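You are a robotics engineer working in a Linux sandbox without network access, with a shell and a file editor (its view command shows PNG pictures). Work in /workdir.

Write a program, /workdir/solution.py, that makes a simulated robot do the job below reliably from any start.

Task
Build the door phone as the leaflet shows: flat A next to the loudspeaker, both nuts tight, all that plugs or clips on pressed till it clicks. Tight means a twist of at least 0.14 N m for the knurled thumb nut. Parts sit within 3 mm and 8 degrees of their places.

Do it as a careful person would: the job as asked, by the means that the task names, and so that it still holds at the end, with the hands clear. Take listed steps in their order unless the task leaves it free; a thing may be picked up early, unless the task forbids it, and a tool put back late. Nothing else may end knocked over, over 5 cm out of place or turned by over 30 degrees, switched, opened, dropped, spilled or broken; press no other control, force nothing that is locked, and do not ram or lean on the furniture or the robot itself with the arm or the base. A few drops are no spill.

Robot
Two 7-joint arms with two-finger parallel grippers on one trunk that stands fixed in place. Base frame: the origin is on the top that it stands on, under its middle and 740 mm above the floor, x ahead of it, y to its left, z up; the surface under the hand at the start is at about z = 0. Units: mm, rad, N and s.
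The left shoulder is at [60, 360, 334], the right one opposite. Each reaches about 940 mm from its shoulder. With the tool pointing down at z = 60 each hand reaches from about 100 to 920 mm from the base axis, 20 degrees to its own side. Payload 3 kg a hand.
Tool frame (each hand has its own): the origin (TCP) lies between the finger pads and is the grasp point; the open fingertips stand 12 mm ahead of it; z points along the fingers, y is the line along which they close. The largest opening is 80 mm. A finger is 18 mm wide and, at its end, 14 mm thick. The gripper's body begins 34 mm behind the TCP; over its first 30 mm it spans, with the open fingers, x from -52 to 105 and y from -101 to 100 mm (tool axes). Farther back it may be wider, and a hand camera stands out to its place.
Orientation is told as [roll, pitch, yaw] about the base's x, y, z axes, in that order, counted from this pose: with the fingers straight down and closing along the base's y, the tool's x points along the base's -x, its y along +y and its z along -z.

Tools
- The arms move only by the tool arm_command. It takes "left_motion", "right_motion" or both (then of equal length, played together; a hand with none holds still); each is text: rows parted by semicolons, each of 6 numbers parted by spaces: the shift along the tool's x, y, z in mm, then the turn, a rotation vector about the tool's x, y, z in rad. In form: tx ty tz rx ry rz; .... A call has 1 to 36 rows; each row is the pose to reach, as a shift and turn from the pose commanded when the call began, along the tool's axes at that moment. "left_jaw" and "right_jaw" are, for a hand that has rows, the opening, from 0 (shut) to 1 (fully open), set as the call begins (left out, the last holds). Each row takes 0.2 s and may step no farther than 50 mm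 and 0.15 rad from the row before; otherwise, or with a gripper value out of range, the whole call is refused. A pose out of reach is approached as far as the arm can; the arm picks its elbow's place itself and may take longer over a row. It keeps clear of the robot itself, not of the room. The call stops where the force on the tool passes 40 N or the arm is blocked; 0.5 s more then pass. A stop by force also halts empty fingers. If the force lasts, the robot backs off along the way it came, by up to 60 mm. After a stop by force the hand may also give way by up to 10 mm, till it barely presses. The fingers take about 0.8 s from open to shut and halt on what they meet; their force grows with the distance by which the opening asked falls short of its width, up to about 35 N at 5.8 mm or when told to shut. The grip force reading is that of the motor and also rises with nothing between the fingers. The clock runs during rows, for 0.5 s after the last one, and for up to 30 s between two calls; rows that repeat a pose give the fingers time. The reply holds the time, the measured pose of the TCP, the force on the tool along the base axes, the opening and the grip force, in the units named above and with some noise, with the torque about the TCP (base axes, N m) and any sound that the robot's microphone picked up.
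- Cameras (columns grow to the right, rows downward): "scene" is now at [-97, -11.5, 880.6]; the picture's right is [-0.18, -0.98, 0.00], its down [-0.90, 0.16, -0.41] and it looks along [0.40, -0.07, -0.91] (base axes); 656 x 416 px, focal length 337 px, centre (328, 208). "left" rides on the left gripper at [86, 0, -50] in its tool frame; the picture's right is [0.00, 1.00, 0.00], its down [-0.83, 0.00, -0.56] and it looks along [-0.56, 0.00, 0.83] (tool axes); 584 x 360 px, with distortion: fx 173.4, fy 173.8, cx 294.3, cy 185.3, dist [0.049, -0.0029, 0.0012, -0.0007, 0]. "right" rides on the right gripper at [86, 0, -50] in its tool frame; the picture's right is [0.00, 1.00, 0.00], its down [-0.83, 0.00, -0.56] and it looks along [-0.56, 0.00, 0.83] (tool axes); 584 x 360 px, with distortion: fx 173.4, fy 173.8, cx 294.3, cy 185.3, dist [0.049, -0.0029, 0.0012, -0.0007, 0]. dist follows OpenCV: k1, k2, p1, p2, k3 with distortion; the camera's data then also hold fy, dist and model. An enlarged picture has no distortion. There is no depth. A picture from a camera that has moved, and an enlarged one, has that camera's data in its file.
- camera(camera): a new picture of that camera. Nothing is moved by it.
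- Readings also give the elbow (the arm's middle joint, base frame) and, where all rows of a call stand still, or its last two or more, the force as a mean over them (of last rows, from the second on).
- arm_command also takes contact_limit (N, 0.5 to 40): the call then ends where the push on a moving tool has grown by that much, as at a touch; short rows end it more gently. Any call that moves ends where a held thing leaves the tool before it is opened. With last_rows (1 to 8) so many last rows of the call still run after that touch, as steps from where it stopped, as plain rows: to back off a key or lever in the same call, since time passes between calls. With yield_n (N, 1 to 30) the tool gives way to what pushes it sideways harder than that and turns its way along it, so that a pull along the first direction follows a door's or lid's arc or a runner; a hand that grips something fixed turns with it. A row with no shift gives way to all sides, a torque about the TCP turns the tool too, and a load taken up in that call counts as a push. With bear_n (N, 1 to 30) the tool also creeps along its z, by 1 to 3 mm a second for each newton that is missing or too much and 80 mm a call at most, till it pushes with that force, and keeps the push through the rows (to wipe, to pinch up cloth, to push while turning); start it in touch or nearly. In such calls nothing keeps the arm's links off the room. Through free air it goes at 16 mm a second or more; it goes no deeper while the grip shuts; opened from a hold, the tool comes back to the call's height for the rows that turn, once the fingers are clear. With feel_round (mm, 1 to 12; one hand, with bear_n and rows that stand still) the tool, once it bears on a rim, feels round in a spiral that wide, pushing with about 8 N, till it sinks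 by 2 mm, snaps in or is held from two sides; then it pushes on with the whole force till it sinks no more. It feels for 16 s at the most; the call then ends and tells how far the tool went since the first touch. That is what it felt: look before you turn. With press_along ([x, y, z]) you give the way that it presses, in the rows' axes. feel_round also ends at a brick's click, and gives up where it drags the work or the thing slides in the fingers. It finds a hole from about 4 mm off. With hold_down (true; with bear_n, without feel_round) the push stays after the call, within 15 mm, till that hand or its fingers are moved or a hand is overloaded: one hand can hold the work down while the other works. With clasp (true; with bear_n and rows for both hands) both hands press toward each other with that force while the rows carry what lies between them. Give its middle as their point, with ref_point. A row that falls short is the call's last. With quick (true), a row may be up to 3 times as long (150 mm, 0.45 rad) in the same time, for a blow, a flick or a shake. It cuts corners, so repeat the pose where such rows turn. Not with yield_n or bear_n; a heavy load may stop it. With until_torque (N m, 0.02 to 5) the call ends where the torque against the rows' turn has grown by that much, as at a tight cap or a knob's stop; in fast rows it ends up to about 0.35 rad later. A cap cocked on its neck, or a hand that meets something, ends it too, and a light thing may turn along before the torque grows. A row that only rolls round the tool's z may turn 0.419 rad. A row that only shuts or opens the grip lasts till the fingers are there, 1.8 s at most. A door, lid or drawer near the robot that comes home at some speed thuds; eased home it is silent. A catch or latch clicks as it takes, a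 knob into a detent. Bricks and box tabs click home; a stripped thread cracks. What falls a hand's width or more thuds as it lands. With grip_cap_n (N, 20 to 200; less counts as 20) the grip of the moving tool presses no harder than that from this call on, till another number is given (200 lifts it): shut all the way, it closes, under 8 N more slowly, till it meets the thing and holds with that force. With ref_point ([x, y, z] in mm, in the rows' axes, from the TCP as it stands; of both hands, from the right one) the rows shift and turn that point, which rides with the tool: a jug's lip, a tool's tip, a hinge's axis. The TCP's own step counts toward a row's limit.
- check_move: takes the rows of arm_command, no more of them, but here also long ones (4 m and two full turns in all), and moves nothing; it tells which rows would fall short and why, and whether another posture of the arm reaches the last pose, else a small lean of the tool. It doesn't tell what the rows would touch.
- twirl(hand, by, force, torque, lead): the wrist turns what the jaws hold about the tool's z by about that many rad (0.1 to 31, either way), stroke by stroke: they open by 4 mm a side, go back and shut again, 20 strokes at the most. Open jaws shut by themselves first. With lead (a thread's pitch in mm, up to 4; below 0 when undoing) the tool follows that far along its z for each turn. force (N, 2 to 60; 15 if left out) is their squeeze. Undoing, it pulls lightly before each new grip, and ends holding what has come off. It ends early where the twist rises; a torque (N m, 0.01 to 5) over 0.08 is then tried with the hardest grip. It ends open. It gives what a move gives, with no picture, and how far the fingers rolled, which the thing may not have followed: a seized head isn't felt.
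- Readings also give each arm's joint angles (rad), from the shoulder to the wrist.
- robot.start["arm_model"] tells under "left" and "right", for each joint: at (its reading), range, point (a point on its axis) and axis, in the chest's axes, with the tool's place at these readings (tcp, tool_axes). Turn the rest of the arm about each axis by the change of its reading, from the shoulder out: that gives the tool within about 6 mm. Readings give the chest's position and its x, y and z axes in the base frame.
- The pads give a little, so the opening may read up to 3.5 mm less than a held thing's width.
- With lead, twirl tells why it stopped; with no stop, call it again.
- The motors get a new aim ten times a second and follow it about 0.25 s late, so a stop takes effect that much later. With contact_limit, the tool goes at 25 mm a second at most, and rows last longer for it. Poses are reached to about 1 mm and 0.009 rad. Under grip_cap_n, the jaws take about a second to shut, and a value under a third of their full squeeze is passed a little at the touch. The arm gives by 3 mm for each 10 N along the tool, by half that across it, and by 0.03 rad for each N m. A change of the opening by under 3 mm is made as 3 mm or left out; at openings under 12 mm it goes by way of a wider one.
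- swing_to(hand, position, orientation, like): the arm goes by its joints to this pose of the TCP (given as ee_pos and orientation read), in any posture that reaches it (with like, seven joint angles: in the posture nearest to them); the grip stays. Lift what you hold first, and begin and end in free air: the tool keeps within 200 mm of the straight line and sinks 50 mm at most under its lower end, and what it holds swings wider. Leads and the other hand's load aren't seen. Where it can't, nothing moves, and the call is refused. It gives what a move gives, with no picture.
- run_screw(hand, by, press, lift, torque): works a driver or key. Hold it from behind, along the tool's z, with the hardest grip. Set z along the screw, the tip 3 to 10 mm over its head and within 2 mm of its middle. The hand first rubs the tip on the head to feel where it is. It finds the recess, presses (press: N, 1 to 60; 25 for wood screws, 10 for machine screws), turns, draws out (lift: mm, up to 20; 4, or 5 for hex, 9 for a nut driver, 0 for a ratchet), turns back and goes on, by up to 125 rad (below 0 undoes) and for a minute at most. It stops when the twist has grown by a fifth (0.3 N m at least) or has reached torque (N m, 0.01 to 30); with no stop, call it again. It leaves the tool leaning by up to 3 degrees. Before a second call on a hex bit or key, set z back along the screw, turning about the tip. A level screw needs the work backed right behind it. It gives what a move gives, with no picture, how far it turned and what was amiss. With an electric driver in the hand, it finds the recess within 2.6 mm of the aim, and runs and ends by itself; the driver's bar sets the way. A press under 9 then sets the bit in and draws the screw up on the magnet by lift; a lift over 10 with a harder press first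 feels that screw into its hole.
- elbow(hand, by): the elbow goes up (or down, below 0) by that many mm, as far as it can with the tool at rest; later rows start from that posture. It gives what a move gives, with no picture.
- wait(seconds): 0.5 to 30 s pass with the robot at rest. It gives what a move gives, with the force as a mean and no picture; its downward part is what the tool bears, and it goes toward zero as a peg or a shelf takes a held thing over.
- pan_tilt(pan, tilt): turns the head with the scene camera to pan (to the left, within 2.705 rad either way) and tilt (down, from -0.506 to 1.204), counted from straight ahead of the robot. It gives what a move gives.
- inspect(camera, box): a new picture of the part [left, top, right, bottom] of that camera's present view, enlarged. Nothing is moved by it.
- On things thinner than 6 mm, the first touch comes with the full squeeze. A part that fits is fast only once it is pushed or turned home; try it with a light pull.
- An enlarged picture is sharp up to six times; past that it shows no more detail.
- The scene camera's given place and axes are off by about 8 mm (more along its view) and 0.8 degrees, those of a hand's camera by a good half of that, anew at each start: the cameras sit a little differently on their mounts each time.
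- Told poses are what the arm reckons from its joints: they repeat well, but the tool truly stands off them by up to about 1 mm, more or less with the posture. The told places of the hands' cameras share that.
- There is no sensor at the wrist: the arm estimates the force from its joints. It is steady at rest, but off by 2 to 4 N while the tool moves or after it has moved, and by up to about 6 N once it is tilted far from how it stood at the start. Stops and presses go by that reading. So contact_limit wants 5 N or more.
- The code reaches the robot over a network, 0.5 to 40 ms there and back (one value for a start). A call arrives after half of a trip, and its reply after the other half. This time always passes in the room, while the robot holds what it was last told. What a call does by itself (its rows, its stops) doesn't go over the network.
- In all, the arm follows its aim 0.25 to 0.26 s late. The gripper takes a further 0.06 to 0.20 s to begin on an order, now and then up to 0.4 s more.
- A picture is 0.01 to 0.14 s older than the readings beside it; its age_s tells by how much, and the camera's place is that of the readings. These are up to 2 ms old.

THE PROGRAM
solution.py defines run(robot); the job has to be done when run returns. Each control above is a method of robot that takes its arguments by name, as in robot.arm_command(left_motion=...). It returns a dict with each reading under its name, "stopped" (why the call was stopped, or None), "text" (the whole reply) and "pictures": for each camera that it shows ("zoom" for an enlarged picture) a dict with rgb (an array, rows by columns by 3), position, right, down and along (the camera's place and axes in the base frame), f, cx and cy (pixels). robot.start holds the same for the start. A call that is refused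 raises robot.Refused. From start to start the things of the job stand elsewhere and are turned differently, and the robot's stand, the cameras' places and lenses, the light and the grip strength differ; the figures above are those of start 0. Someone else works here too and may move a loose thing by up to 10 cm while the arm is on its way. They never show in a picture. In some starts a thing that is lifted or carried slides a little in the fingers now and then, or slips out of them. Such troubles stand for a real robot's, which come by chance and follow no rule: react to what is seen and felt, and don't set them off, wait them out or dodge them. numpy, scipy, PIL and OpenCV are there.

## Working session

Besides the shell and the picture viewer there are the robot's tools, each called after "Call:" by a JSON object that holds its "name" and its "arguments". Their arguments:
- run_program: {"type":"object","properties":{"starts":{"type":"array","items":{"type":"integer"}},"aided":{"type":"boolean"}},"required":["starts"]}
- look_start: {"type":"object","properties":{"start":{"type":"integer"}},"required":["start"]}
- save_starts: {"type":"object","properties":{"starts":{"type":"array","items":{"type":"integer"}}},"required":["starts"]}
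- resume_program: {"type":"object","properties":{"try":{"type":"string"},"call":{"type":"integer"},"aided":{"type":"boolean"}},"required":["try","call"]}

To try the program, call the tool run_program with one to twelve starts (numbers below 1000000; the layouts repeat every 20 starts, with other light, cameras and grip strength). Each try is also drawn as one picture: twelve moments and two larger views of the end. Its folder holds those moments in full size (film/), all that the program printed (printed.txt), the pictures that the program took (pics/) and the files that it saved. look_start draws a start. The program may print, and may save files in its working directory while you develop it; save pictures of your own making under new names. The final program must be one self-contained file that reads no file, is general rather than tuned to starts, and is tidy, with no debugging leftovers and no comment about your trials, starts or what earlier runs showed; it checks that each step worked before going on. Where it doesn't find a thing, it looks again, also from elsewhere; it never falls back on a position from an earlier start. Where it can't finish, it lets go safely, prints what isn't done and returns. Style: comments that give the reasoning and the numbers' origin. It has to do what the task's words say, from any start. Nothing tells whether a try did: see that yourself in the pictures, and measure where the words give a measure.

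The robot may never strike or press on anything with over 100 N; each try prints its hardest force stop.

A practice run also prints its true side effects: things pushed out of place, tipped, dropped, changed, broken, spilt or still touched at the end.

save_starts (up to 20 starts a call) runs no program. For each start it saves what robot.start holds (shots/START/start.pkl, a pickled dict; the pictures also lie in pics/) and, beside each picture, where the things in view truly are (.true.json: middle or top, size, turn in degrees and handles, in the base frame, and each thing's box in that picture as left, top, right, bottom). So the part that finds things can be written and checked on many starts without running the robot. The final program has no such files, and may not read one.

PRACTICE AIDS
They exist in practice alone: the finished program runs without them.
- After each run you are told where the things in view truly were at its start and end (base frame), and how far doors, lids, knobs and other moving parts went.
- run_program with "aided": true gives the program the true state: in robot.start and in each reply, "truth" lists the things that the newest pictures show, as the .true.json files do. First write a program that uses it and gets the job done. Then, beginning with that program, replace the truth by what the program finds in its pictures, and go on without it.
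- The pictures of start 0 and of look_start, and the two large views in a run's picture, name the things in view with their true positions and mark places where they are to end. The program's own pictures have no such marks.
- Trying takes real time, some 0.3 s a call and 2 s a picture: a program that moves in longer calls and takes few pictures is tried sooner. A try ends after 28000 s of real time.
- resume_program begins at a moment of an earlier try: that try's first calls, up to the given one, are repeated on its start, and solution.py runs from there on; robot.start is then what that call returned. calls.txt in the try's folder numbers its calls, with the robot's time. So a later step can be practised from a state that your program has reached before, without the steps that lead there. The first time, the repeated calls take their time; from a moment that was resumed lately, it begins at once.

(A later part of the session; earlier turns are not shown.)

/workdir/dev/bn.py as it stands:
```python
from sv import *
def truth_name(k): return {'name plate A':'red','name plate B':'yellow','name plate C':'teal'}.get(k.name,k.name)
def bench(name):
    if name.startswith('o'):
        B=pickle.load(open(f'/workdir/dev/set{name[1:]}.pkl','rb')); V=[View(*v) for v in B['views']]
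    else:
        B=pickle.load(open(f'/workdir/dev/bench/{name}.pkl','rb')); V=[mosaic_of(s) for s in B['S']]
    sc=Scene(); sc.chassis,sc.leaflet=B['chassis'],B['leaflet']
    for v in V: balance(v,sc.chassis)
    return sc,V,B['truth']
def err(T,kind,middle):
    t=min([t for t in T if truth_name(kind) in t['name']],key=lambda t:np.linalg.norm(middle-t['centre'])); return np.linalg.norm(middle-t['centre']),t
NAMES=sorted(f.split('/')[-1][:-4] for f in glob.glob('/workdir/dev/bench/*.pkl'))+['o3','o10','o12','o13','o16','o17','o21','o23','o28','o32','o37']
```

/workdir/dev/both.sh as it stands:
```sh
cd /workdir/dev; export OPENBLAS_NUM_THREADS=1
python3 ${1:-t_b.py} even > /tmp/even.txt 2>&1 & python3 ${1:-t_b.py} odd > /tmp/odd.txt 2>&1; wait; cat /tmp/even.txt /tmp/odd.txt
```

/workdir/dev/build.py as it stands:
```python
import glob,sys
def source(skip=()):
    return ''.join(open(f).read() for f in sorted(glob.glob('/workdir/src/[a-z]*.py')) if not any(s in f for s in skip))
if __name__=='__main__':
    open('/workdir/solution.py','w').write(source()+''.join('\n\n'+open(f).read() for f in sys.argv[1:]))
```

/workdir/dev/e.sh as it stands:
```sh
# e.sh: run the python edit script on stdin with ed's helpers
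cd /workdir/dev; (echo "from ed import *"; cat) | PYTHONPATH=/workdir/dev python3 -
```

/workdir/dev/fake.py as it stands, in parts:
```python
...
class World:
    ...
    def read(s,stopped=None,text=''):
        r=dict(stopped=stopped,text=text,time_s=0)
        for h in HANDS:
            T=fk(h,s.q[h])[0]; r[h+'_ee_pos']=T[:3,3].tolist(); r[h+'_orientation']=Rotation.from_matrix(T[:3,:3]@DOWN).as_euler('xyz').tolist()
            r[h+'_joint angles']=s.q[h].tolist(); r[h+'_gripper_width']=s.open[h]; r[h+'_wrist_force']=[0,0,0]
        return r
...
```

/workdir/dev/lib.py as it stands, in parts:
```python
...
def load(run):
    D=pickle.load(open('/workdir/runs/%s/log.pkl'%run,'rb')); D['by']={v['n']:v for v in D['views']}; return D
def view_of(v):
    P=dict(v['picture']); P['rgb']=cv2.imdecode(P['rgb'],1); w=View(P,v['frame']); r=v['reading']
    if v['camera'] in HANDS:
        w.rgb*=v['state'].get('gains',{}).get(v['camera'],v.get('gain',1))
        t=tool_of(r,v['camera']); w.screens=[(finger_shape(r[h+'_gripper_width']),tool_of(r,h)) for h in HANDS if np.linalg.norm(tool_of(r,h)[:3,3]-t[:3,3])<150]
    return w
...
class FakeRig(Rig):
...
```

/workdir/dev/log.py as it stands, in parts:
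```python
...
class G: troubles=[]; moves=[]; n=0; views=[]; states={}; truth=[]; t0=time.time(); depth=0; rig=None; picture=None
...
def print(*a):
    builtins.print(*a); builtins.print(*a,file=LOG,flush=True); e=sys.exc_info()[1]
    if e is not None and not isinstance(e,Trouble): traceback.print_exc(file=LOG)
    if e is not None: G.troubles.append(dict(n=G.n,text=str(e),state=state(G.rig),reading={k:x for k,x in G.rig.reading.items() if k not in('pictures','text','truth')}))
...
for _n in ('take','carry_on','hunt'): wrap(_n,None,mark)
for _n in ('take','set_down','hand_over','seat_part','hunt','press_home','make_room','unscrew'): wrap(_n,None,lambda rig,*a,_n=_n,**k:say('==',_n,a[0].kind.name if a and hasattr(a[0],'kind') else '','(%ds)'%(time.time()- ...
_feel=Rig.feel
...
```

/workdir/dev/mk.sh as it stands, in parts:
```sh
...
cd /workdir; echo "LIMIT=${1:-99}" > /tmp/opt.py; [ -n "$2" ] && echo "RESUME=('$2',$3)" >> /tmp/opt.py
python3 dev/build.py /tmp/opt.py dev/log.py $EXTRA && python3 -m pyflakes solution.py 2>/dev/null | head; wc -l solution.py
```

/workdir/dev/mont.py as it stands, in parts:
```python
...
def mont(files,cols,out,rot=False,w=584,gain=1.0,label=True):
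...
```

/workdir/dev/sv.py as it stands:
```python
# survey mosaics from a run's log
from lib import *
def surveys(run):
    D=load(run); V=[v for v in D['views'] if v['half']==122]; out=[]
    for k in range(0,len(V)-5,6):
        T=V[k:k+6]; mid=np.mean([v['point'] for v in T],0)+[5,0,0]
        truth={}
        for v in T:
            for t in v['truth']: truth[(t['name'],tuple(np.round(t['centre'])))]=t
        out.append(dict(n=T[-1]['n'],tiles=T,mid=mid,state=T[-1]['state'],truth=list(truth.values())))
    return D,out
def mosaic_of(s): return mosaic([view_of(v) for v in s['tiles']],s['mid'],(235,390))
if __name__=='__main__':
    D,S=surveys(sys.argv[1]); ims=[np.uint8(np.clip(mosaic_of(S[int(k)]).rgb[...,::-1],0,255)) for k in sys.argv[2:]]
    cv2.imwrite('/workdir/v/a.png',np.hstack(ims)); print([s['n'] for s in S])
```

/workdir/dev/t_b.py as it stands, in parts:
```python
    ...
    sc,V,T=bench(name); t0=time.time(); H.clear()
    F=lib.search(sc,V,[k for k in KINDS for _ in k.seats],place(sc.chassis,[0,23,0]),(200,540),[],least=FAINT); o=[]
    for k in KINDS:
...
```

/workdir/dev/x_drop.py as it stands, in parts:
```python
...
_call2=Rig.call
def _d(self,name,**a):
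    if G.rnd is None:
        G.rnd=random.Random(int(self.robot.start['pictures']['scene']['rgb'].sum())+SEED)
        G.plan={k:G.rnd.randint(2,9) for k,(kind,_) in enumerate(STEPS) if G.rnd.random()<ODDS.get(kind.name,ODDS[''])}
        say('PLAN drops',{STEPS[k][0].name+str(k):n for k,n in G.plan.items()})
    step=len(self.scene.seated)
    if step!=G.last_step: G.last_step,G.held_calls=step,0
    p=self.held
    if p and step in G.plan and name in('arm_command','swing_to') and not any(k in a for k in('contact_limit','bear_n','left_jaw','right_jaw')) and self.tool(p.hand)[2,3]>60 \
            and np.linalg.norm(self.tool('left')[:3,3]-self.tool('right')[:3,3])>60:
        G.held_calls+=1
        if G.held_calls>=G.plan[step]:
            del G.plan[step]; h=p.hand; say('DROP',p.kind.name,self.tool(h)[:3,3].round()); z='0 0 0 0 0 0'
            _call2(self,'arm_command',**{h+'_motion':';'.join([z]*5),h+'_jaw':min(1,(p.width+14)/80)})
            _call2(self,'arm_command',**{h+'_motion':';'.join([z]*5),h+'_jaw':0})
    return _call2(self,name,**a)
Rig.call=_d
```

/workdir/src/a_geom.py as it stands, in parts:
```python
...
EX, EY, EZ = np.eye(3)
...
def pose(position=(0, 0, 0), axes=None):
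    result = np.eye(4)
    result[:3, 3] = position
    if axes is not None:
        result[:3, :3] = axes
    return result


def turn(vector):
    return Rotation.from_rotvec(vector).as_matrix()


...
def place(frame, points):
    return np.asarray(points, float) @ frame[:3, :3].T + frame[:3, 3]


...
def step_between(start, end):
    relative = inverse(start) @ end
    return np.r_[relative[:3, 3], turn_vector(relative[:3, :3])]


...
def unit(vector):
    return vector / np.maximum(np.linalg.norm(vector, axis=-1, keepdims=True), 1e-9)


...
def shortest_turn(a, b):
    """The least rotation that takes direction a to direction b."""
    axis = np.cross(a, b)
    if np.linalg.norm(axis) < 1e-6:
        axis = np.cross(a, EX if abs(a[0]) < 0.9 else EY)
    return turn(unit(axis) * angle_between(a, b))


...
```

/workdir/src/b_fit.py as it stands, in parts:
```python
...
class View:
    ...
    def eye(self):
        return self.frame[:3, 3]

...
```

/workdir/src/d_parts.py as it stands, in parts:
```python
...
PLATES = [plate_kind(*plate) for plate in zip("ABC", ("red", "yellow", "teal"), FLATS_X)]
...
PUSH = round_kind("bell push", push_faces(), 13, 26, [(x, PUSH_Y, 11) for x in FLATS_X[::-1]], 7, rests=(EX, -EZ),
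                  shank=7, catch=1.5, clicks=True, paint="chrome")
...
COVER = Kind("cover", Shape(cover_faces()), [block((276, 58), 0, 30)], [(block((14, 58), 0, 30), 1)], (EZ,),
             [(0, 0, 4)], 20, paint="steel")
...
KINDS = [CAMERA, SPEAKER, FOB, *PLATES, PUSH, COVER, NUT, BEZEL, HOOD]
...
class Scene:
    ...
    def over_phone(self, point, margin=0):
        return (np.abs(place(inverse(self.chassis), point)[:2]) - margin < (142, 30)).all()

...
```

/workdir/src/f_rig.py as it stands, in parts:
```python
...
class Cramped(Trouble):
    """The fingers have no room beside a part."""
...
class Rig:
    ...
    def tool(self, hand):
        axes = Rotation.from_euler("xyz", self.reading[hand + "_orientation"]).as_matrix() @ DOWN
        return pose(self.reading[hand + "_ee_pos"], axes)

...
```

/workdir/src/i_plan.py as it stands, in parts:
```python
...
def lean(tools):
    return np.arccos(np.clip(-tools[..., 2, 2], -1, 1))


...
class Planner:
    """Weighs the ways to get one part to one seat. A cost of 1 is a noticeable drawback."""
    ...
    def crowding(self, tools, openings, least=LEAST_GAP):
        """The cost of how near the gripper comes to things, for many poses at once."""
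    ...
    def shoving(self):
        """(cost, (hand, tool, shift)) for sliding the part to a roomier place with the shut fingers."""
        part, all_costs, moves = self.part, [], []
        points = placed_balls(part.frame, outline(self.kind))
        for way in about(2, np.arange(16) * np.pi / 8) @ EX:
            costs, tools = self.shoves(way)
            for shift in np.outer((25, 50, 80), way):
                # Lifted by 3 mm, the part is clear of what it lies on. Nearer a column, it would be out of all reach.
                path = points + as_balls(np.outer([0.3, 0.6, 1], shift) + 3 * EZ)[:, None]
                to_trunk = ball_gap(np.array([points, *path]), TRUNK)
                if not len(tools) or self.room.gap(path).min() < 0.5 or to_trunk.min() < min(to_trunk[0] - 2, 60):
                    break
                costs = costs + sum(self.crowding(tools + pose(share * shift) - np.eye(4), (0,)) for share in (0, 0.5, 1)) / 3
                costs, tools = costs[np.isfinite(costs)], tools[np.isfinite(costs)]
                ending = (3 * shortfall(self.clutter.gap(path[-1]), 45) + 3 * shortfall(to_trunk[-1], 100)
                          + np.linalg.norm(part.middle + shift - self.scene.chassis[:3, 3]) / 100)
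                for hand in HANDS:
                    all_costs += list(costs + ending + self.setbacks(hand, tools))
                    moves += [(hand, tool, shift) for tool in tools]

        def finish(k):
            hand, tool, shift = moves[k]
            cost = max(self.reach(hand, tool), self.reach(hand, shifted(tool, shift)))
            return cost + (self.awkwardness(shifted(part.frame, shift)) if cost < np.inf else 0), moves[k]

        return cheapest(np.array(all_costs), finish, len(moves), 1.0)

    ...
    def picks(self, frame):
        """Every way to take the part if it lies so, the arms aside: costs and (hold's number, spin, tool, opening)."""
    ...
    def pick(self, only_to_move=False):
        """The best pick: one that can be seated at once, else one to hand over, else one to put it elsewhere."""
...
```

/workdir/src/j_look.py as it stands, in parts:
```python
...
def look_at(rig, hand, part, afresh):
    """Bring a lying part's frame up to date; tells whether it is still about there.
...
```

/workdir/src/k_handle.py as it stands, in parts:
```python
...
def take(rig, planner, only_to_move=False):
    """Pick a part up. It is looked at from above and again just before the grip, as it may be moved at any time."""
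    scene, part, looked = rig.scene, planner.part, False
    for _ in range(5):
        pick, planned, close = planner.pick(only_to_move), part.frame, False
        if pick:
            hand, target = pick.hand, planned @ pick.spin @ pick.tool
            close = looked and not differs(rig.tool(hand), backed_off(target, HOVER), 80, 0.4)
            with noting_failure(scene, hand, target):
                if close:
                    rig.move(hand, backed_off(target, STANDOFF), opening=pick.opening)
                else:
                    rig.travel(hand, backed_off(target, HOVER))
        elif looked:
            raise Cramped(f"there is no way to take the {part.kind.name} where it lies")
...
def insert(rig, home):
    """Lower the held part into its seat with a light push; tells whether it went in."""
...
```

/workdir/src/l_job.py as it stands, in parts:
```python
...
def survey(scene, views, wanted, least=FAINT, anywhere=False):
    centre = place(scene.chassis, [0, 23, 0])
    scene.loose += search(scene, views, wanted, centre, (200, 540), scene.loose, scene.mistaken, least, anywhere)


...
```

```bash
cd /workdir/dev && cat > t41.py <<'EOF'
# replay close looks of runs with the present code: t41.py RUN n...  (or 'all')
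from lib import *
import lib as L
run=sys.argv[1]; D=load(run); import re
log={int(l.split()[0]):l for l in open('/workdir/runs/%s/log.txt'%run) if re.match(r'\s*\d+\s+\d+ look ',l)}
ns=[int(x) for x in sys.argv[2:]] or sorted(log)
for n in ns:
    v=D['by'][n]; w=view_of(v); rig=FakeRig(v['state'],v['reading']); rig.view=lambda *a:w
    part=min(rig.scene.loose,key=lambda p:np.linalg.norm(p.middle-v['point'])); t=time.time()
    r=look_at(rig,v['camera'],part,log[n].split()[4]=='True')
    nm={'name plate A':'red','name plate B':'yellow','name plate C':'teal'}.get(part.kind.name,part.kind.name); c=[x for x in v['truth'] if nm in x['name']]
    x=min(c,key=lambda x:np.linalg.norm(part.middle-x['centre'])) if c else None
    print(n,part.kind.name,r,'%.2f'%part.score,x and (part.middle-x['centre']).round(1),'tilt %d/%s'%(np.degrees(np.arccos(np.clip(part.frame[2,2],-1,1))),x and x['tilt']),'%.1fs'%(time.time()-t),'| was',*log[n].split()[5:7],flush=True)
EOF
export OPENBLAS_NUM_THREADS=1; python3 t41.py 044_start122 267 273 278 289 294 296 416 418; python3 t41.py 044_start119 477 515 583; python3 t41.py 044_start121 479 603 638; python3 t41.py 044_start126 | awk '{print}' | cut -c1-110 | head -40
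```

```text
267 name plate C True 0.55 [-0.4  0.1 -0.1] tilt 90/90 1.1s | was True 0.50
273 name plate C True 0.70 [ 0.   1.4 -0.1] tilt 89/90 0.2s | was True 0.70
278 name plate C True 0.55 [-0.4  0.  -0.1] tilt 90/90 0.4s | was True 0.51
289 name plate C True 0.55 [-0.6  0.2 -0.1] tilt 90/90 0.4s | was True 0.48
294 name plate C True 0.55 [-0.5  0.3 -0.1] tilt 90/90 0.4s | was True 0.48
296 name plate C True 0.50 [-0.9  0.1 -0. ] tilt 90/90 0.1s | was False 0.48
416 name plate C True 0.59 [-50.8 -34.6   9.5] tilt 95/90 0.1s | was True 0.59
418 name plate C False 0.59 [-50.8 -34.6   9.5] tilt 95/90 0.1s | was False 0.59
477 bell push False 0.31 [  7.2 151.9 -17.2] tilt 89/0 0.6s | was False 0.31
515 bell push True 0.67 [ 0.   0.3 -0.9] tilt 0/0 0.4s | was False 0.33
583 bell push False 0.36 [ 15.9 147.9   3.5] tilt 144/0 0.5s | was False 0.36
479 bell push True 0.45 [-2.1  0.5  2.8] tilt 44/57 0.7s | was False 0.19
603 bell push False 0.37 [-6.2  2.   7.5] tilt 36/57 0.4s | was False 0.37
638 bell push False 0.32 [ 12.2 134.1   8.7] tilt 146/57 0.3s | was False 0.32
58 camera module True 0.71 [0.6 1.8 0.8] tilt 24/25 1.7s | was True 0.71
61 camera module True 0.69 [-0.   1.4 -0.2] tilt 24/25 0.1s | was True 0.69
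95 camera module True 0.60 [-0.5  0.7 -1.4] tilt 126/126 0.6s | was True 0.61
99 cover True 0.81 [-0.8  0.2 -0.5] tilt 0/0 0.9s | was True 0.81
114 camera module True 0.63 [ 0.2  1.3 -0.5] tilt 126/126 0.6s | was True 0.63
128 camera module True 0.63 [-0.4  0.6 -0.6] tilt 126/126 0.6s | was True 0.63
142 camera module True 0.65 [-0.5  0.2 -0.5] tilt 89/90 0.5s | was True 0.66
157 camera module True 0.70 [-0.   0.4 -0.7] tilt 0/0 0.3s | was True 0.72
159 camera module True 0.72 [-0.3  0.2 -0.8] tilt 0/0 0.1s | was True 0.73
191 loudspeaker True 0.71 [ 0.4  0.6 -0.2] tilt 0/0 0.3s | was True 0.71
195 loudspeaker True 0.72 [-0.1  1.4 -0.1] tilt 0/0 0.2s | was True 0.72
197 loudspeaker True 0.71 [-0.1  0.8 -0.2] tilt 0/0 0.1s | was True 0.71
228 fob reader True 0.82 [-0.9  0.3 -0.6] tilt 0/0 0.4s | was True 0.82
231 fob reader False 0.82 [39.1 46.3 -0.6] tilt 0/0 0.3s | was False 0.82
237 fob reader True 0.77 [ 0.1 -0.1 -0.5] tilt 0/0 0.3s | was True 0.78
240 fob reader True 0.82 [-0.1 -0.  -0.6] tilt 0/0 0.1s | was True 0.82
272 name plate A True 0.73 [ 0.  -0.3 -0.6] tilt 0/0 0.4s | was True 0.73
274 name plate A True 0.70 [-0.3 -0.8 -1. ] tilt 0/0 0.1s | was True 0.70
294 name plate A True 0.76 [-0.4 -0.1  1.5] tilt 18/19 1.0s | was True 0.77
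297 name plate A True 0.84 [-0.2  0.5  0.4] tilt 19/19 0.1s | was True 0.84
326 name plate B True 0.67 [ 1.  -0.4 -0.8] tilt 0/0 0.3s | was True 0.68
328 name plate B True 0.72 [-0.1 -0.9 -0.2] tilt 0/0 0.1s | was True 0.72
357 name plate C True 0.63 [ 0.4  0.3 -0.7] tilt 0/0 0.5s | was True 0.65
359 name plate C True 0.63 [ 0.3  0.5 -0.8] tilt 0/0 0.1s | was True 0.65
387 bell push True 0.57 [ 0.1 -0.4 -0.5] tilt 89/90 0.7s | was True 0.57
390 bell push True 0.52 [ 0.3 -0.1 -0.5] tilt 89/90 0.1s | was True 0.52
436 bell push True 0.65 [-0.6  1.7 -0.5] tilt 89/90 0.3s | was True 0.65
438 bell push True 0.67 [-0.1  1.5 -0.4] tilt 89/90 0.1s | was True 0.67
455 bell push True 0.53 [ 0.5  0.7 -0.4] tilt 89/90 0.4s | was True 0.53
457 bell push True 0.59 [-0.   0.4 -0.4] tilt 89/90 0.1s | was True 0.59
500 bell push True 0.68 [ 0.7  0.1 -0.5] tilt 89/90 0.3s | was True 0.68
502 bell push True 0.68 [ 0.2 -0.  -0.7] tilt 89/90 0.1s | was True 0.69
534 bell push True 0.69 [ 0.1 -0.  -0.5] tilt 89/90 0.3s | was True 0.69
536 bell push True 0.70 [ 0.   0.2 -0.5] tilt 89/90 0.1s | was True 0.70
553 bell push True 0.58 [-0.1 -0.7 -0.5] tilt 89/90 0.4s | was True 0.58
555 bell push True 0.56 [ 0.1 -0.1 -0.4] tilt 89/90 0.1s | was True 0.56
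600 cover True 0.70 [ 0.9  1.2 -0.4] tilt 0/0 0.5s | was True 0.70
602 cover True 0.69 [ 0.3  1.  -0.8] tilt 0/0 0.3s | was True 0.69
627 thumb nut True 0.69 [ 0.2  1.1 -0.3] tilt 0/0 0.3s | was True 0.68
630 thumb nut True 0.71 [-0.2  1.  -0.5] tilt 0/0 0.1s | was True 0.71
```

```bash
cd /workdir/dev && cat > t42.py <<'EOF'
from lib import *
D=load('044_start121'); v=D['by'][479]; w=view_of(v); rig=FakeRig(v['state'],v['reading']); rig.view=lambda *a:w; sc=rig.scene
part=min(sc.loose,key=lambda p:np.linalg.norm(p.middle-v['point'])); print(look_at(rig,v['camera'],part,True),part.middle,part.frame[:3,2])
sc.loose=[p for p in sc.loose if p is part or not sc.over_phone(p.middle)]
fit=part.frame.copy(); h=unit(fit[:3,2]*[1,1,0]); z=h*np.sin(np.radians(57))+EZ*np.cos(np.radians(57)); ax=shortest_turn(fit[:3,2],z)@fit[:3,:3]
true=pose(np.array([332,72,29])-ax@PUSH.shape.middle,ax); seated=sc.seated
for name,F in (('fit',fit),('true',true)):
    part.frame=F
    for out in ((),(1,),(0,),(0,1)):
        sc.seated=tuple(s for s in seated if s[0] not in [PLATES[k] for k in out]); t=time.time(); P=Planner(rig,part,PUSH.seats[1]); pk=P.pick()
        print(name,out,len(P.picks(F)[0]),pk and (pk.hand,np.degrees(lean(F@pk.spin@pk.tool)).round(),np.degrees(lean(pk.hold)).round(),pk.hold[:3,3],pk.opening),'%.0fs'%(time.time()-t),flush=True)
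EOF
OPENBLAS_NUM_THREADS=1 python3 t42.py
```

```text
True [329.87  72.46  31.82] [-0.19 -0.67  0.71]
fit () 3 ('left', np.float64(41.0), np.float64(0.0), array([-6.  ,  0.  , 30.75]), np.float64(22.0)) 2s
fit (1,) 7243 ('right', np.float64(15.0), np.float64(30.0), array([ 5.07,  0.  , 25.28]), np.float64(25.0)) 3s
fit (0,) 78 ('left', np.float64(32.0), np.float64(15.0), array([-8.52,  0.  , 25.11]), np.float64(25.0)) 2s
fit (0, 1) 8377 ('right', np.float64(15.0), np.float64(30.0), array([ 5.07,  0.  , 25.28]), np.float64(25.0)) 3s
true () 0 None 2s
true (1,) 1269 ('left', np.float64(27.0), np.float64(30.0), array([-9.17,  0.  , 26.38]), np.float64(25.0)) 2s
true (0,) 0 None 2s
true (0, 1) 1349 ('left', np.float64(43.0), np.float64(15.0), array([-8.52,  0.  , 25.11]), np.float64(25.0)) 2s
```

```bash
cd /workdir && bash dev/e.sh <<'EOF'
sub('src/k_handle.py',('''    scene, part, looked = rig.scene, planner.part, False
''','''    scene, part, looked = rig.scene, planner.part, False
    if part.misses == 2 and scene.over_phone(part.middle):
        part.misses = 0
        raise Cramped(f"the {part.kind.name} is wedged in the phone")
'''))
sub('src/i_plan.py',('''                costs = costs + sum(self.crowding(tools + pose(share * shift) - np.eye(4), (0,)) for share in (0, 0.5, 1)) / 3
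''','''                for share in (0, 0.5, 1):
                    costs = costs + self.crowding(tools + pose(share * shift) - np.eye(4), (0,)) / 3
'''))
sub('dev/x_drop.py',("G.rnd.randint(2,9)","G.rnd.randint(*{COVER:(2,4),PUSH:(1,9)}.get(kind,(1,5)))"),
("""            del G.plan[step]; h=p.hand;""","""            del G.plan[step]; h=p.hand
            if p.kind is COVER and self.tool(h)[2,3]>85:
                U=G.rnd.uniform; T=self.tool(h); T=pose(place(self.scene.chassis,[U(-25,25),U(-25,25),U(90,130)]),turn(EZ*U(-.35,.35))@T[:3,:3]); way=step_between(self.tool(h),T)
                _call2(self,'arm_command',**{h+'_motion':';'.join(' '.join('%.4f'%x for x in way*(k+1)/10) for k in range(10))}); a=None
           """),
("""    return _call2(self,name,**a)""","""            if a is None: return _call2(self,'wait',seconds=.5)
    return _call2(self,name,**a)"""))
sub('dev/log.py',("'make_room','unscrew')","'make_room','unscrew','look_into_phone')"))
EOF
cat dev/x_drop.py | tail -14; cat > /tmp/drop1.py <<'EOF'
SEED=2; ODDS={'':0.15,'cover':1.0,'rain hood':0.5,'thumb nut':.3,'lens bezel':.5}
EOF
bash dev/snap.sh in_phone; cd dev; OPENBLAS_NUM_THREADS=1 timeout 300 python3 fake.py 101 103 .3 .5; cd ..; EXTRA="/tmp/drop1.py dev/x_drop.py" bash dev/mk.sh 99
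```

```text
    if p and step in G.plan and name in('arm_command','swing_to') and not any(k in a for k in('contact_limit','bear_n','left_jaw','right_jaw')) and self.tool(p.hand)[2,3]>60 \
            and np.linalg.norm(self.tool('left')[:3,3]-self.tool('right')[:3,3])>60:
        G.held_calls+=1
        if G.held_calls>=G.plan[step]:
            del G.plan[step]; h=p.hand
            if p.kind is COVER and self.tool(h)[2,3]>85:
                U=G.rnd.uniform; T=self.tool(h); T=pose(place(self.scene.chassis,[U(-25,25),U(-25,25),U(90,130)]),turn(EZ*U(-.35,.35))@T[:3,:3]); way=step_between(self.tool(h),T)
                _call2(self,'arm_command',**{h+'_motion':';'.join(' '.join('%.4f'%x for x in way*(k+1)/10) for k in range(10))}); a=None
            say('DROP',p.kind.name,self.tool(h)[:3,3].round()); z='0 0 0 0 0 0'
            _call2(self,'arm_command',**{h+'_motion':';'.join([z]*5),h+'_jaw':min(1,(p.width+14)/80)})
            _call2(self,'arm_command',**{h+'_motion':';'.join([z]*5),h+'_jaw':0})
            if a is None: return _call2(self,'wait',seconds=.5)
    return _call2(self,name,**a)
Rig.call=_d
/workdir/snaps/03_0413_in_phone
101/8 bell push FAIL calls 239 7s [] ['DROP bell push [ 355. -325.  150.] -> [ 342. -478.    7.]'] ["the bell push can't be found"]
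101/13 rain hood ok calls 49 4s [('swing', 3)] ['DROP rain hood [451. 286. 279.] -> [492. 379.  42.]'] []
seed 101 fails 1 calls 596 swings 300 round 0 shoves 0 60s
seed 102 fails 0 calls 483 swings 101 round 0 shoves 0 91s
3028 solution.py
```

```bash
cd /workdir && sed -i 's/centre, (200, 540), scene.loose/centre, (200, 580), scene.loose/' src/l_job.py && sed -i 's/(200,540)/(200,580)/' dev/t_b.py && bash dev/both.sh | cut -c1-150
```

```text
0 18s loud 0.77(t9/0) | false cove 0.56 cove 0.54
2 14s  | false cove 0.55 cove 0.49
44 28s push 0.52 hood 0.50 | false cove 0.55 cove 0.55
49 25s push 0.51 push 0.50 hood 0.41 | false cove 0.55 cove 0.55
50 17s modu 0.55(d7) A 0.60(d4) push 0.48 push 0.40 | false cove 0.55 cove 0.53
52 26s beze 0.71(d4) | false cove 0.54 cove 0.53
54 24s loud 0.79(t8/0) push 0.51 hood 0.41(d10)(t10/0) | false cove 0.56 cove 0.55
56 23s hood 0.47 | false cove 0.56 cove 0.55
58 26s push 0.47 | false cove 0.56 cove 0.54
66 15s push 0.49 push 0.46(d5) | false cove 0.55 cove 0.55
7 26s push 0.50 | false cove 0.56 cove 0.55
o3 20s nut 0.62(t26/0) | false cove 0.50 cove 0.43
o12 20s push 0.51 beze 0.72(d5) | false cove 0.52 beze 0.48
o16 24s hood 0.50 | false cove 0.53 cove 0.53
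o21 21s hood 0.43(d11) | false cove 0.56 cove 0.56
o28 24s hood 0.47 | false cove 0.55 cove 0.55
o37 14s  | false cove 0.56 cove 0.55
MB 376
1 29s loud 0.80(t8/0) | false cove 0.56 cove 0.56
43 16s read 0.59(d5) push 0.48 | false cove 0.56 cove 0.55
46 18s loud 0.78(t10/0) push 0.51 push 0.50 | false cove 0.56 cove 0.54
5 15s loud 0.81(t8/0) | false cove 0.56 cove 0.55
51 23s push 0.51 push 0.51 push 0.41 | false cove 0.55 cove 0.53
53 13s modu 0.65(d5) | false cove 0.56 cove 0.55
55 13s loud 0.81(t8/0) push 0.56(t89/81) | false cove 0.55 cove 0.55
57 15s  | false cove 0.55 cove 0.54
59 24s  | false cove 0.55 cove 0.55
69 28s push 0.51 push 0.50 push 0.44 hood 0.39(d6) | false cove 0.54 cove 0.53
8 23s loud 0.80(t8/0) B 0.56(d9)(t20/90) | false cove 0.56 cove 0.53
o10 20s modu 0.59(d7) push 0.41 | false cove 0.51 cove 0.44
o13 18s  | false cove 0.48 cove 0.43
o17 14s push 0.52 | false cove 0.49 cove 0.46
o23 15s read 0.62(d6) push 0.50 | false cove 0.56 cove 0.54
o32 17s push 0.48 push 0.48 beze 0.69(d5) | false cove 0.55 cove 0.53
MB 359
```

```bash
cd /workdir/dev && cat > t43.py <<'EOF'
from bn import *
for name in NAMES:
    sc,V,T=bench(name); H=pickle.load(open(f'bench/{name}.hyp','rb')); o=[]
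    for k,F,s,chosen in sorted(H,key=lambda h:-h[2]):
        if KINDS[k] is COVER:
            d,t=err(T,COVER,place(F,COVER.shape.middle)); o.append((round(float(s),2),int(d),int(np.degrees(np.arccos(min(F[2,2],1))))))
    far=sorted([(round(float(s),2),KINDS[k].name.split()[-1]) for k,F,s,c in H if err(T,KINDS[k],place(F,KINDS[k].shape.middle))[0]>(150 if KINDS[k] is COVER else 15)],reverse=True)[:2]
    print(name,'cover (score,dist,tilt)',o[:4],'| others false',far)
EOF
OPENBLAS_NUM_THREADS=1 python3 t43.py | cut -c1-170
```

```text
0 cover (score,dist,tilt) [(0.81, 0, 0), (0.56, 32, 0), (0.54, 32, 0), (0.44, 16, 0)] | others false [(0.33, 'reader'), (0.32, 'push')]
1 cover (score,dist,tilt) [(0.81, 0, 0), (0.56, 31, 0), (0.56, 31, 0), (0.46, 47, 0)] | others false [(0.47, 'nut'), (0.47, 'nut')]
2 cover (score,dist,tilt) [(0.8, 0, 0), (0.55, 31, 0), (0.49, 30, 0), (0.43, 48, 0)] | others false [(0.36, 'nut'), (0.31, 'nut')]
43 cover (score,dist,tilt) [(0.8, 0, 0), (0.56, 32, 0), (0.55, 32, 0), (0.46, 48, 0)] | others false [(0.46, 'nut'), (0.46, 'nut')]
44 cover (score,dist,tilt) [(0.78, 0, 0), (0.55, 32, 0), (0.55, 32, 0), (0.46, 48, 0)] | others false [(0.32, 'nut'), (0.31, 'nut')]
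46 cover (score,dist,tilt) [(0.81, 0, 0), (0.56, 32, 0), (0.54, 32, 0), (0.45, 48, 0)] | others false [(0.41, 'bezel'), (0.41, 'A')]
49 cover (score,dist,tilt) [(0.79, 0, 0), (0.55, 33, 0), (0.55, 31, 0), (0.45, 48, 0)] | others false [(0.3, 'loudspeaker'), (0.3, 'bezel')]
5 cover (score,dist,tilt) [(0.81, 0, 0), (0.56, 32, 0), (0.55, 31, 0), (0.45, 47, 0)] | others false [(0.44, 'A'), (0.38, 'push')]
50 cover (score,dist,tilt) [(0.8, 0, 0), (0.55, 32, 0), (0.53, 32, 0), (0.45, 48, 0)] | others false [(0.46, 'A'), (0.38, 'A')]
51 cover (score,dist,tilt) [(0.8, 0, 0), (0.55, 31, 0), (0.53, 32, 0), (0.42, 16, 0)] | others false [(0.42, 'A'), (0.39, 'A')]
52 cover (score,dist,tilt) [(0.77, 0, 0), (0.54, 32, 0), (0.53, 32, 0), (0.45, 48, 0)] | others false [(0.46, 'bezel'), (0.35, 'A')]
53 cover (score,dist,tilt) [(0.81, 1, 0), (0.56, 32, 0), (0.55, 31, 0), (0.47, 15, 0)] | others false [(0.37, 'nut'), (0.37, 'nut')]
54 cover (score,dist,tilt) [(0.81, 0, 0), (0.56, 32, 0), (0.55, 31, 0), (0.46, 47, 0)] | others false [(0.39, 'A'), (0.39, 'A')]
55 cover (score,dist,tilt) [(0.77, 0, 0), (0.55, 32, 0), (0.55, 31, 0), (0.45, 47, 0)] | others false [(0.33, 'push'), (0.33, 'nut')]
56 cover (score,dist,tilt) [(0.79, 1, 0), (0.56, 32, 0), (0.55, 32, 0), (0.43, 16, 0)] | others false [(0.55, 'B'), (0.53, 'B')]
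57 cover (score,dist,tilt) [(0.76, 1, 0), (0.55, 31, 0), (0.54, 32, 0), (0.36, 17, 0)] | others false [(0.43, 'nut'), (0.42, 'B')]
58 cover (score,dist,tilt) [(0.81, 0, 0), (0.56, 32, 0), (0.54, 32, 0), (0.46, 48, 0)] | others false [(0.4, 'C'), (0.37, 'hood')]
59 cover (score,dist,tilt) [(0.81, 0, 0), (0.55, 32, 0), (0.55, 32, 0), (0.46, 48, 0)] | others false [(0.42, 'A'), (0.39, 'A')]
66 cover (score,dist,tilt) [(0.77, 0, 0), (0.55, 32, 0), (0.55, 32, 0), (0.46, 48, 0)] | others false [(0.36, 'hood'), (0.35, 'nut')]
69 cover (score,dist,tilt) [(0.78, 1, 0), (0.54, 31, 0), (0.53, 32, 0), (0.42, 16, 0)] | others false [(0.3, 'loudspeaker'), (0.28, 'loudspeaker')]
7 cover (score,dist,tilt) [(0.78, 0, 0), (0.56, 31, 0), (0.55, 33, 0), (0.46, 47, 0)] | others false [(0.39, 'A'), (0.32, 'nut')]
8 cover (score,dist,tilt) [(0.81, 1, 0), (0.56, 31, 0), (0.53, 32, 0), (0.44, 49, 0)] | others false [(0.47, 'B'), (0.41, 'B')]
o3 cover (score,dist,tilt) [(0.55, 0, 0), (0.55, 0, 0), (0.55, 0, 0), (0.5, 32, 0)] | others false [(0.42, 'nut'), (0.41, 'nut')]
o10 cover (score,dist,tilt) [(0.65, 2, 0), (0.56, 1, 0), (0.56, 1, 0), (0.56, 1, 0)] | others false [(0.38, 'nut'), (0.37, 'cover')]
o12 cover (score,dist,tilt) [(0.67, 0, 0), (0.55, 1, 0), (0.52, 32, 0), (0.47, 1, 0)] | others false [(0.48, 'bezel'), (0.46, 'bezel')]
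o13 cover (score,dist,tilt) [(0.57, 1, 0), (0.57, 1, 0), (0.57, 1, 0), (0.54, 0, 0)] | others false [(0.4, 'A'), (0.36, 'nut')]
o16 cover (score,dist,tilt) [(0.67, 1, 0), (0.53, 33, 0), (0.53, 31, 0), (0.45, 50, 0)] | others false [(0.4, 'B'), (0.34, 'module')]
o17 cover (score,dist,tilt) [(0.62, 0, 0), (0.49, 32, 0), (0.46, 31, 0), (0.29, 21, 0)] | others false [(0.41, 'reader'), (0.39, 'nut')]
o21 cover (score,dist,tilt) [(0.79, 0, 0), (0.56, 32, 0), (0.56, 32, 0), (0.47, 16, 0)] | others false [(0.48, 'nut'), (0.47, 'nut')]
o23 cover (score,dist,tilt) [(0.76, 0, 0), (0.56, 32, 0), (0.54, 32, 0), (0.46, 16, 0)] | others false [(0.42, 'nut'), (0.42, 'nut')]
o28 cover (score,dist,tilt) [(0.79, 0, 0), (0.55, 32, 0), (0.55, 32, 0), (0.46, 48, 0)] | others false [(0.3, 'loudspeaker'), (0.28, 'bezel')]
o32 cover (score,dist,tilt) [(0.81, 2, 0), (0.55, 30, 0), (0.53, 33, 0), (0.45, 48, 0)] | others false [(0.51, 'bezel'), (0.47, 'nut')]
o37 cover (score,dist,tilt) [(0.79, 0, 0), (0.56, 32, 0), (0.55, 32, 0), (0.44, 16, 0)] | others false [(0.47, 'B'), (0.44, 'nut')]
```

```bash
cd /workdir; for s in 100 102 107; do echo == $s; cat runs/039_start$s/printed.txt | head -12; ls runs/039_start$s/pics/*.png | wc -l; done; ls runs/039_start102/pics | tail -3; sed -n 440,470p runs/039_start102/calls.txt | tr '\n' ';'; cat dev/mont.py
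```

```text
== 100
cover: the cover isn't where it seemed to be
Stopped: gave up on the cover.
Not built in: cover, thumb nut, thumb nut, lens bezel, rain hood.
251
== 102
cover: the cover didn't go in
The door phone is built.
143
== 107
cover: the cover didn't go in
cover: the cover didn't go in
cover: the cover didn't go in
The door phone is built.
167
619_zoom.png
629_zoom.json
629_zoom.png
440 649.4 s swing_to;441 650.3 s arm_command;442 650.3 s inspect;443 654.3 s arm_command;444 654.3 s inspect;445 655.1 s arm_command;446 658.4 s arm_command;447 660.0 s arm_command;448 660.9 s arm_command;449 661.8 s arm_command;450 661.9 s inspect;451 663.0 s arm_command;452 666.3 s swing_to;453 667.2 s arm_command;454 667.2 s inspect;455 667.4 s inspect;456 668.7 s arm_command;457 670.8 s arm_command;458 670.8 s inspect;459 672.7 s arm_command;460 673.6 s arm_command;461 674.8 s arm_command;462 676.2 s arm_command;463 676.9 s arm_command;464 739.4 s twirl;465 740.1 s arm_command;466 799.6 s twirl;467 800.4 s arm_command;468 801.1 s arm_command;469 824.3 s twirl;470 825.0 s arm_command;import sys,glob,cv2,numpy as np
def mont(files,cols,out,rot=False,w=584,gain=1.0,label=True):
    ims=[]
    for f in files:
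        im=cv2.imread(f) if isinstance(f,str) else f
        if rot: im=im[::-1,::-1].copy()
        im=cv2.resize(im,(w,int(w*360/584)),interpolation=cv2.INTER_AREA if w<im.shape[1] else cv2.INTER_CUBIC)
        if gain!=1: im=(255*(im/255.)**(1/gain)).astype(np.uint8)
        if isinstance(f,str) and label: cv2.putText(im,f.split('/')[-1][:-4],(3,12),0,0.45,(0,255,255),1)
        ims.append(im)
    while len(ims)%cols: ims.append(np.zeros_like(ims[0]))
    cv2.imwrite(out,np.vstack([np.hstack(ims[i:i+cols]) for i in range(0,len(ims),cols)]))
if __name__=='__main__':
    import argparse
    p=argparse.ArgumentParser(); p.add_argument('run'); p.add_argument('ids'); p.add_argument('-c',type=int,default=3); p.add_argument('-r',action='store_true'); p.add_argument('-w',type=int,default=584); p.add_argument('-g',type=float,default=1); p.add_argument('-o',default='v/a.png')
    a=p.parse_args(); d=glob.glob(f'runs/{int(a.run):03d}_*')[0]; ids=[]
    for t in a.ids.split(','):
        ids+=list(range(int(t.split('-')[0]),int(t.split('-')[-1])+1))
    fs=[f for i in ids for f in sorted(glob.glob(f'{d}/pics/{i:03d}_*.png'))]
    mont(fs,a.c,a.o,a.r,a.w,a.g)
```

```bash
cd /workdir && python3 - <<'EOF'
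import glob,json,sys,numpy as np
sys.path.insert(0,'dev'); from mont import mont
out=[]
for s in (102,107):
    fs=sorted(glob.glob(f'runs/039_start{s}/pics/*_zoom.png')); L=open(f'runs/039_start{s}/calls.txt').read().split('\n')
    tw=next(int(l.split()[0]) for l in L if 'twirl' in l); ids=[int(f.split('/')[-1][:3]) for f in fs]
    print(s,'first twirl',tw,[i for i in ids if tw-170<i<tw])
fs=sorted(glob.glob('runs/039_start102/pics/*_zoom.png')); k=[i for i,f in enumerate(fs) if int(f.split('/')[-1][:3])<441][-1]
mont(fs[k-11:k+1],4,'v/a.png',w=400)
EOF
```

```text
102 first twirl 464 [295, 297, 299, 306, 310, 311, 314, 326, 332, 335, 342, 345, 347, 349, 357, 362, 363, 367, 377, 382, 385, 392, 395, 397, 400, 408, 413, 414, 417, 427, 432, 434, 441, 443, 444, 447, 460]
107 first twirl 617 [449, 451, 453, 460, 464, 465, 469, 479, 486, 488, 495, 498, 500, 502, 509, 513, 514, 517, 542, 547, 549, 556, 559, 560, 565, 575, 580, 581, 585, 597, 602, 603, 607]
```

View /workdir/v/a.png

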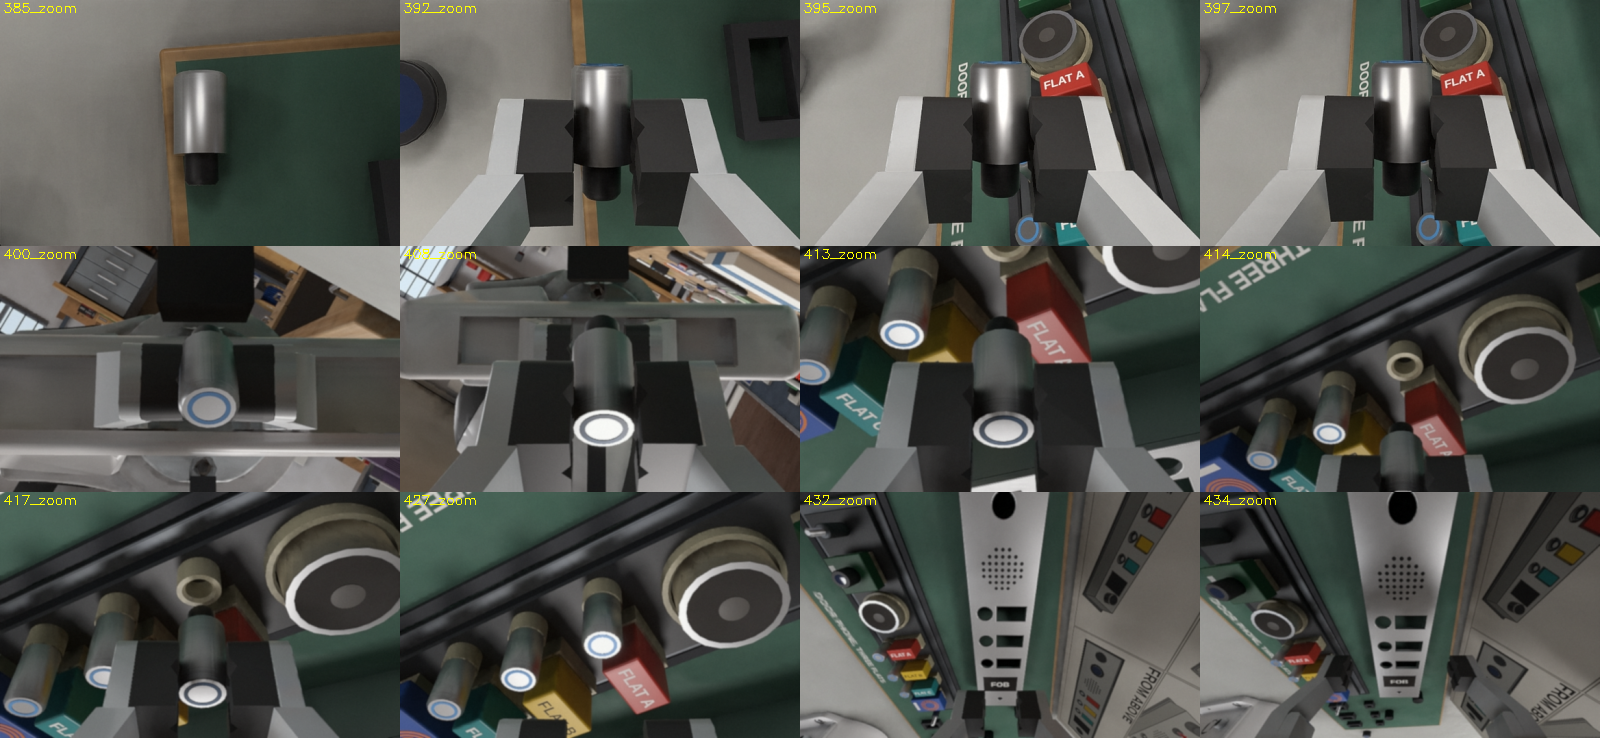

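```bash
cd /workdir && python3 - <<'EOF'
import glob,sys
sys.path.insert(0,'dev'); from mont import mont
def get(s,a,n): return [f for f in sorted(glob.glob(f'runs/039_start{s}/pics/*_zoom.png')) if int(f.split('/')[-1][:3])>=a][:n]
mont(get(102,441,8)+get(107,547,12),4,'v/a.png',w=400)
EOF
```

```text
(no output)
```

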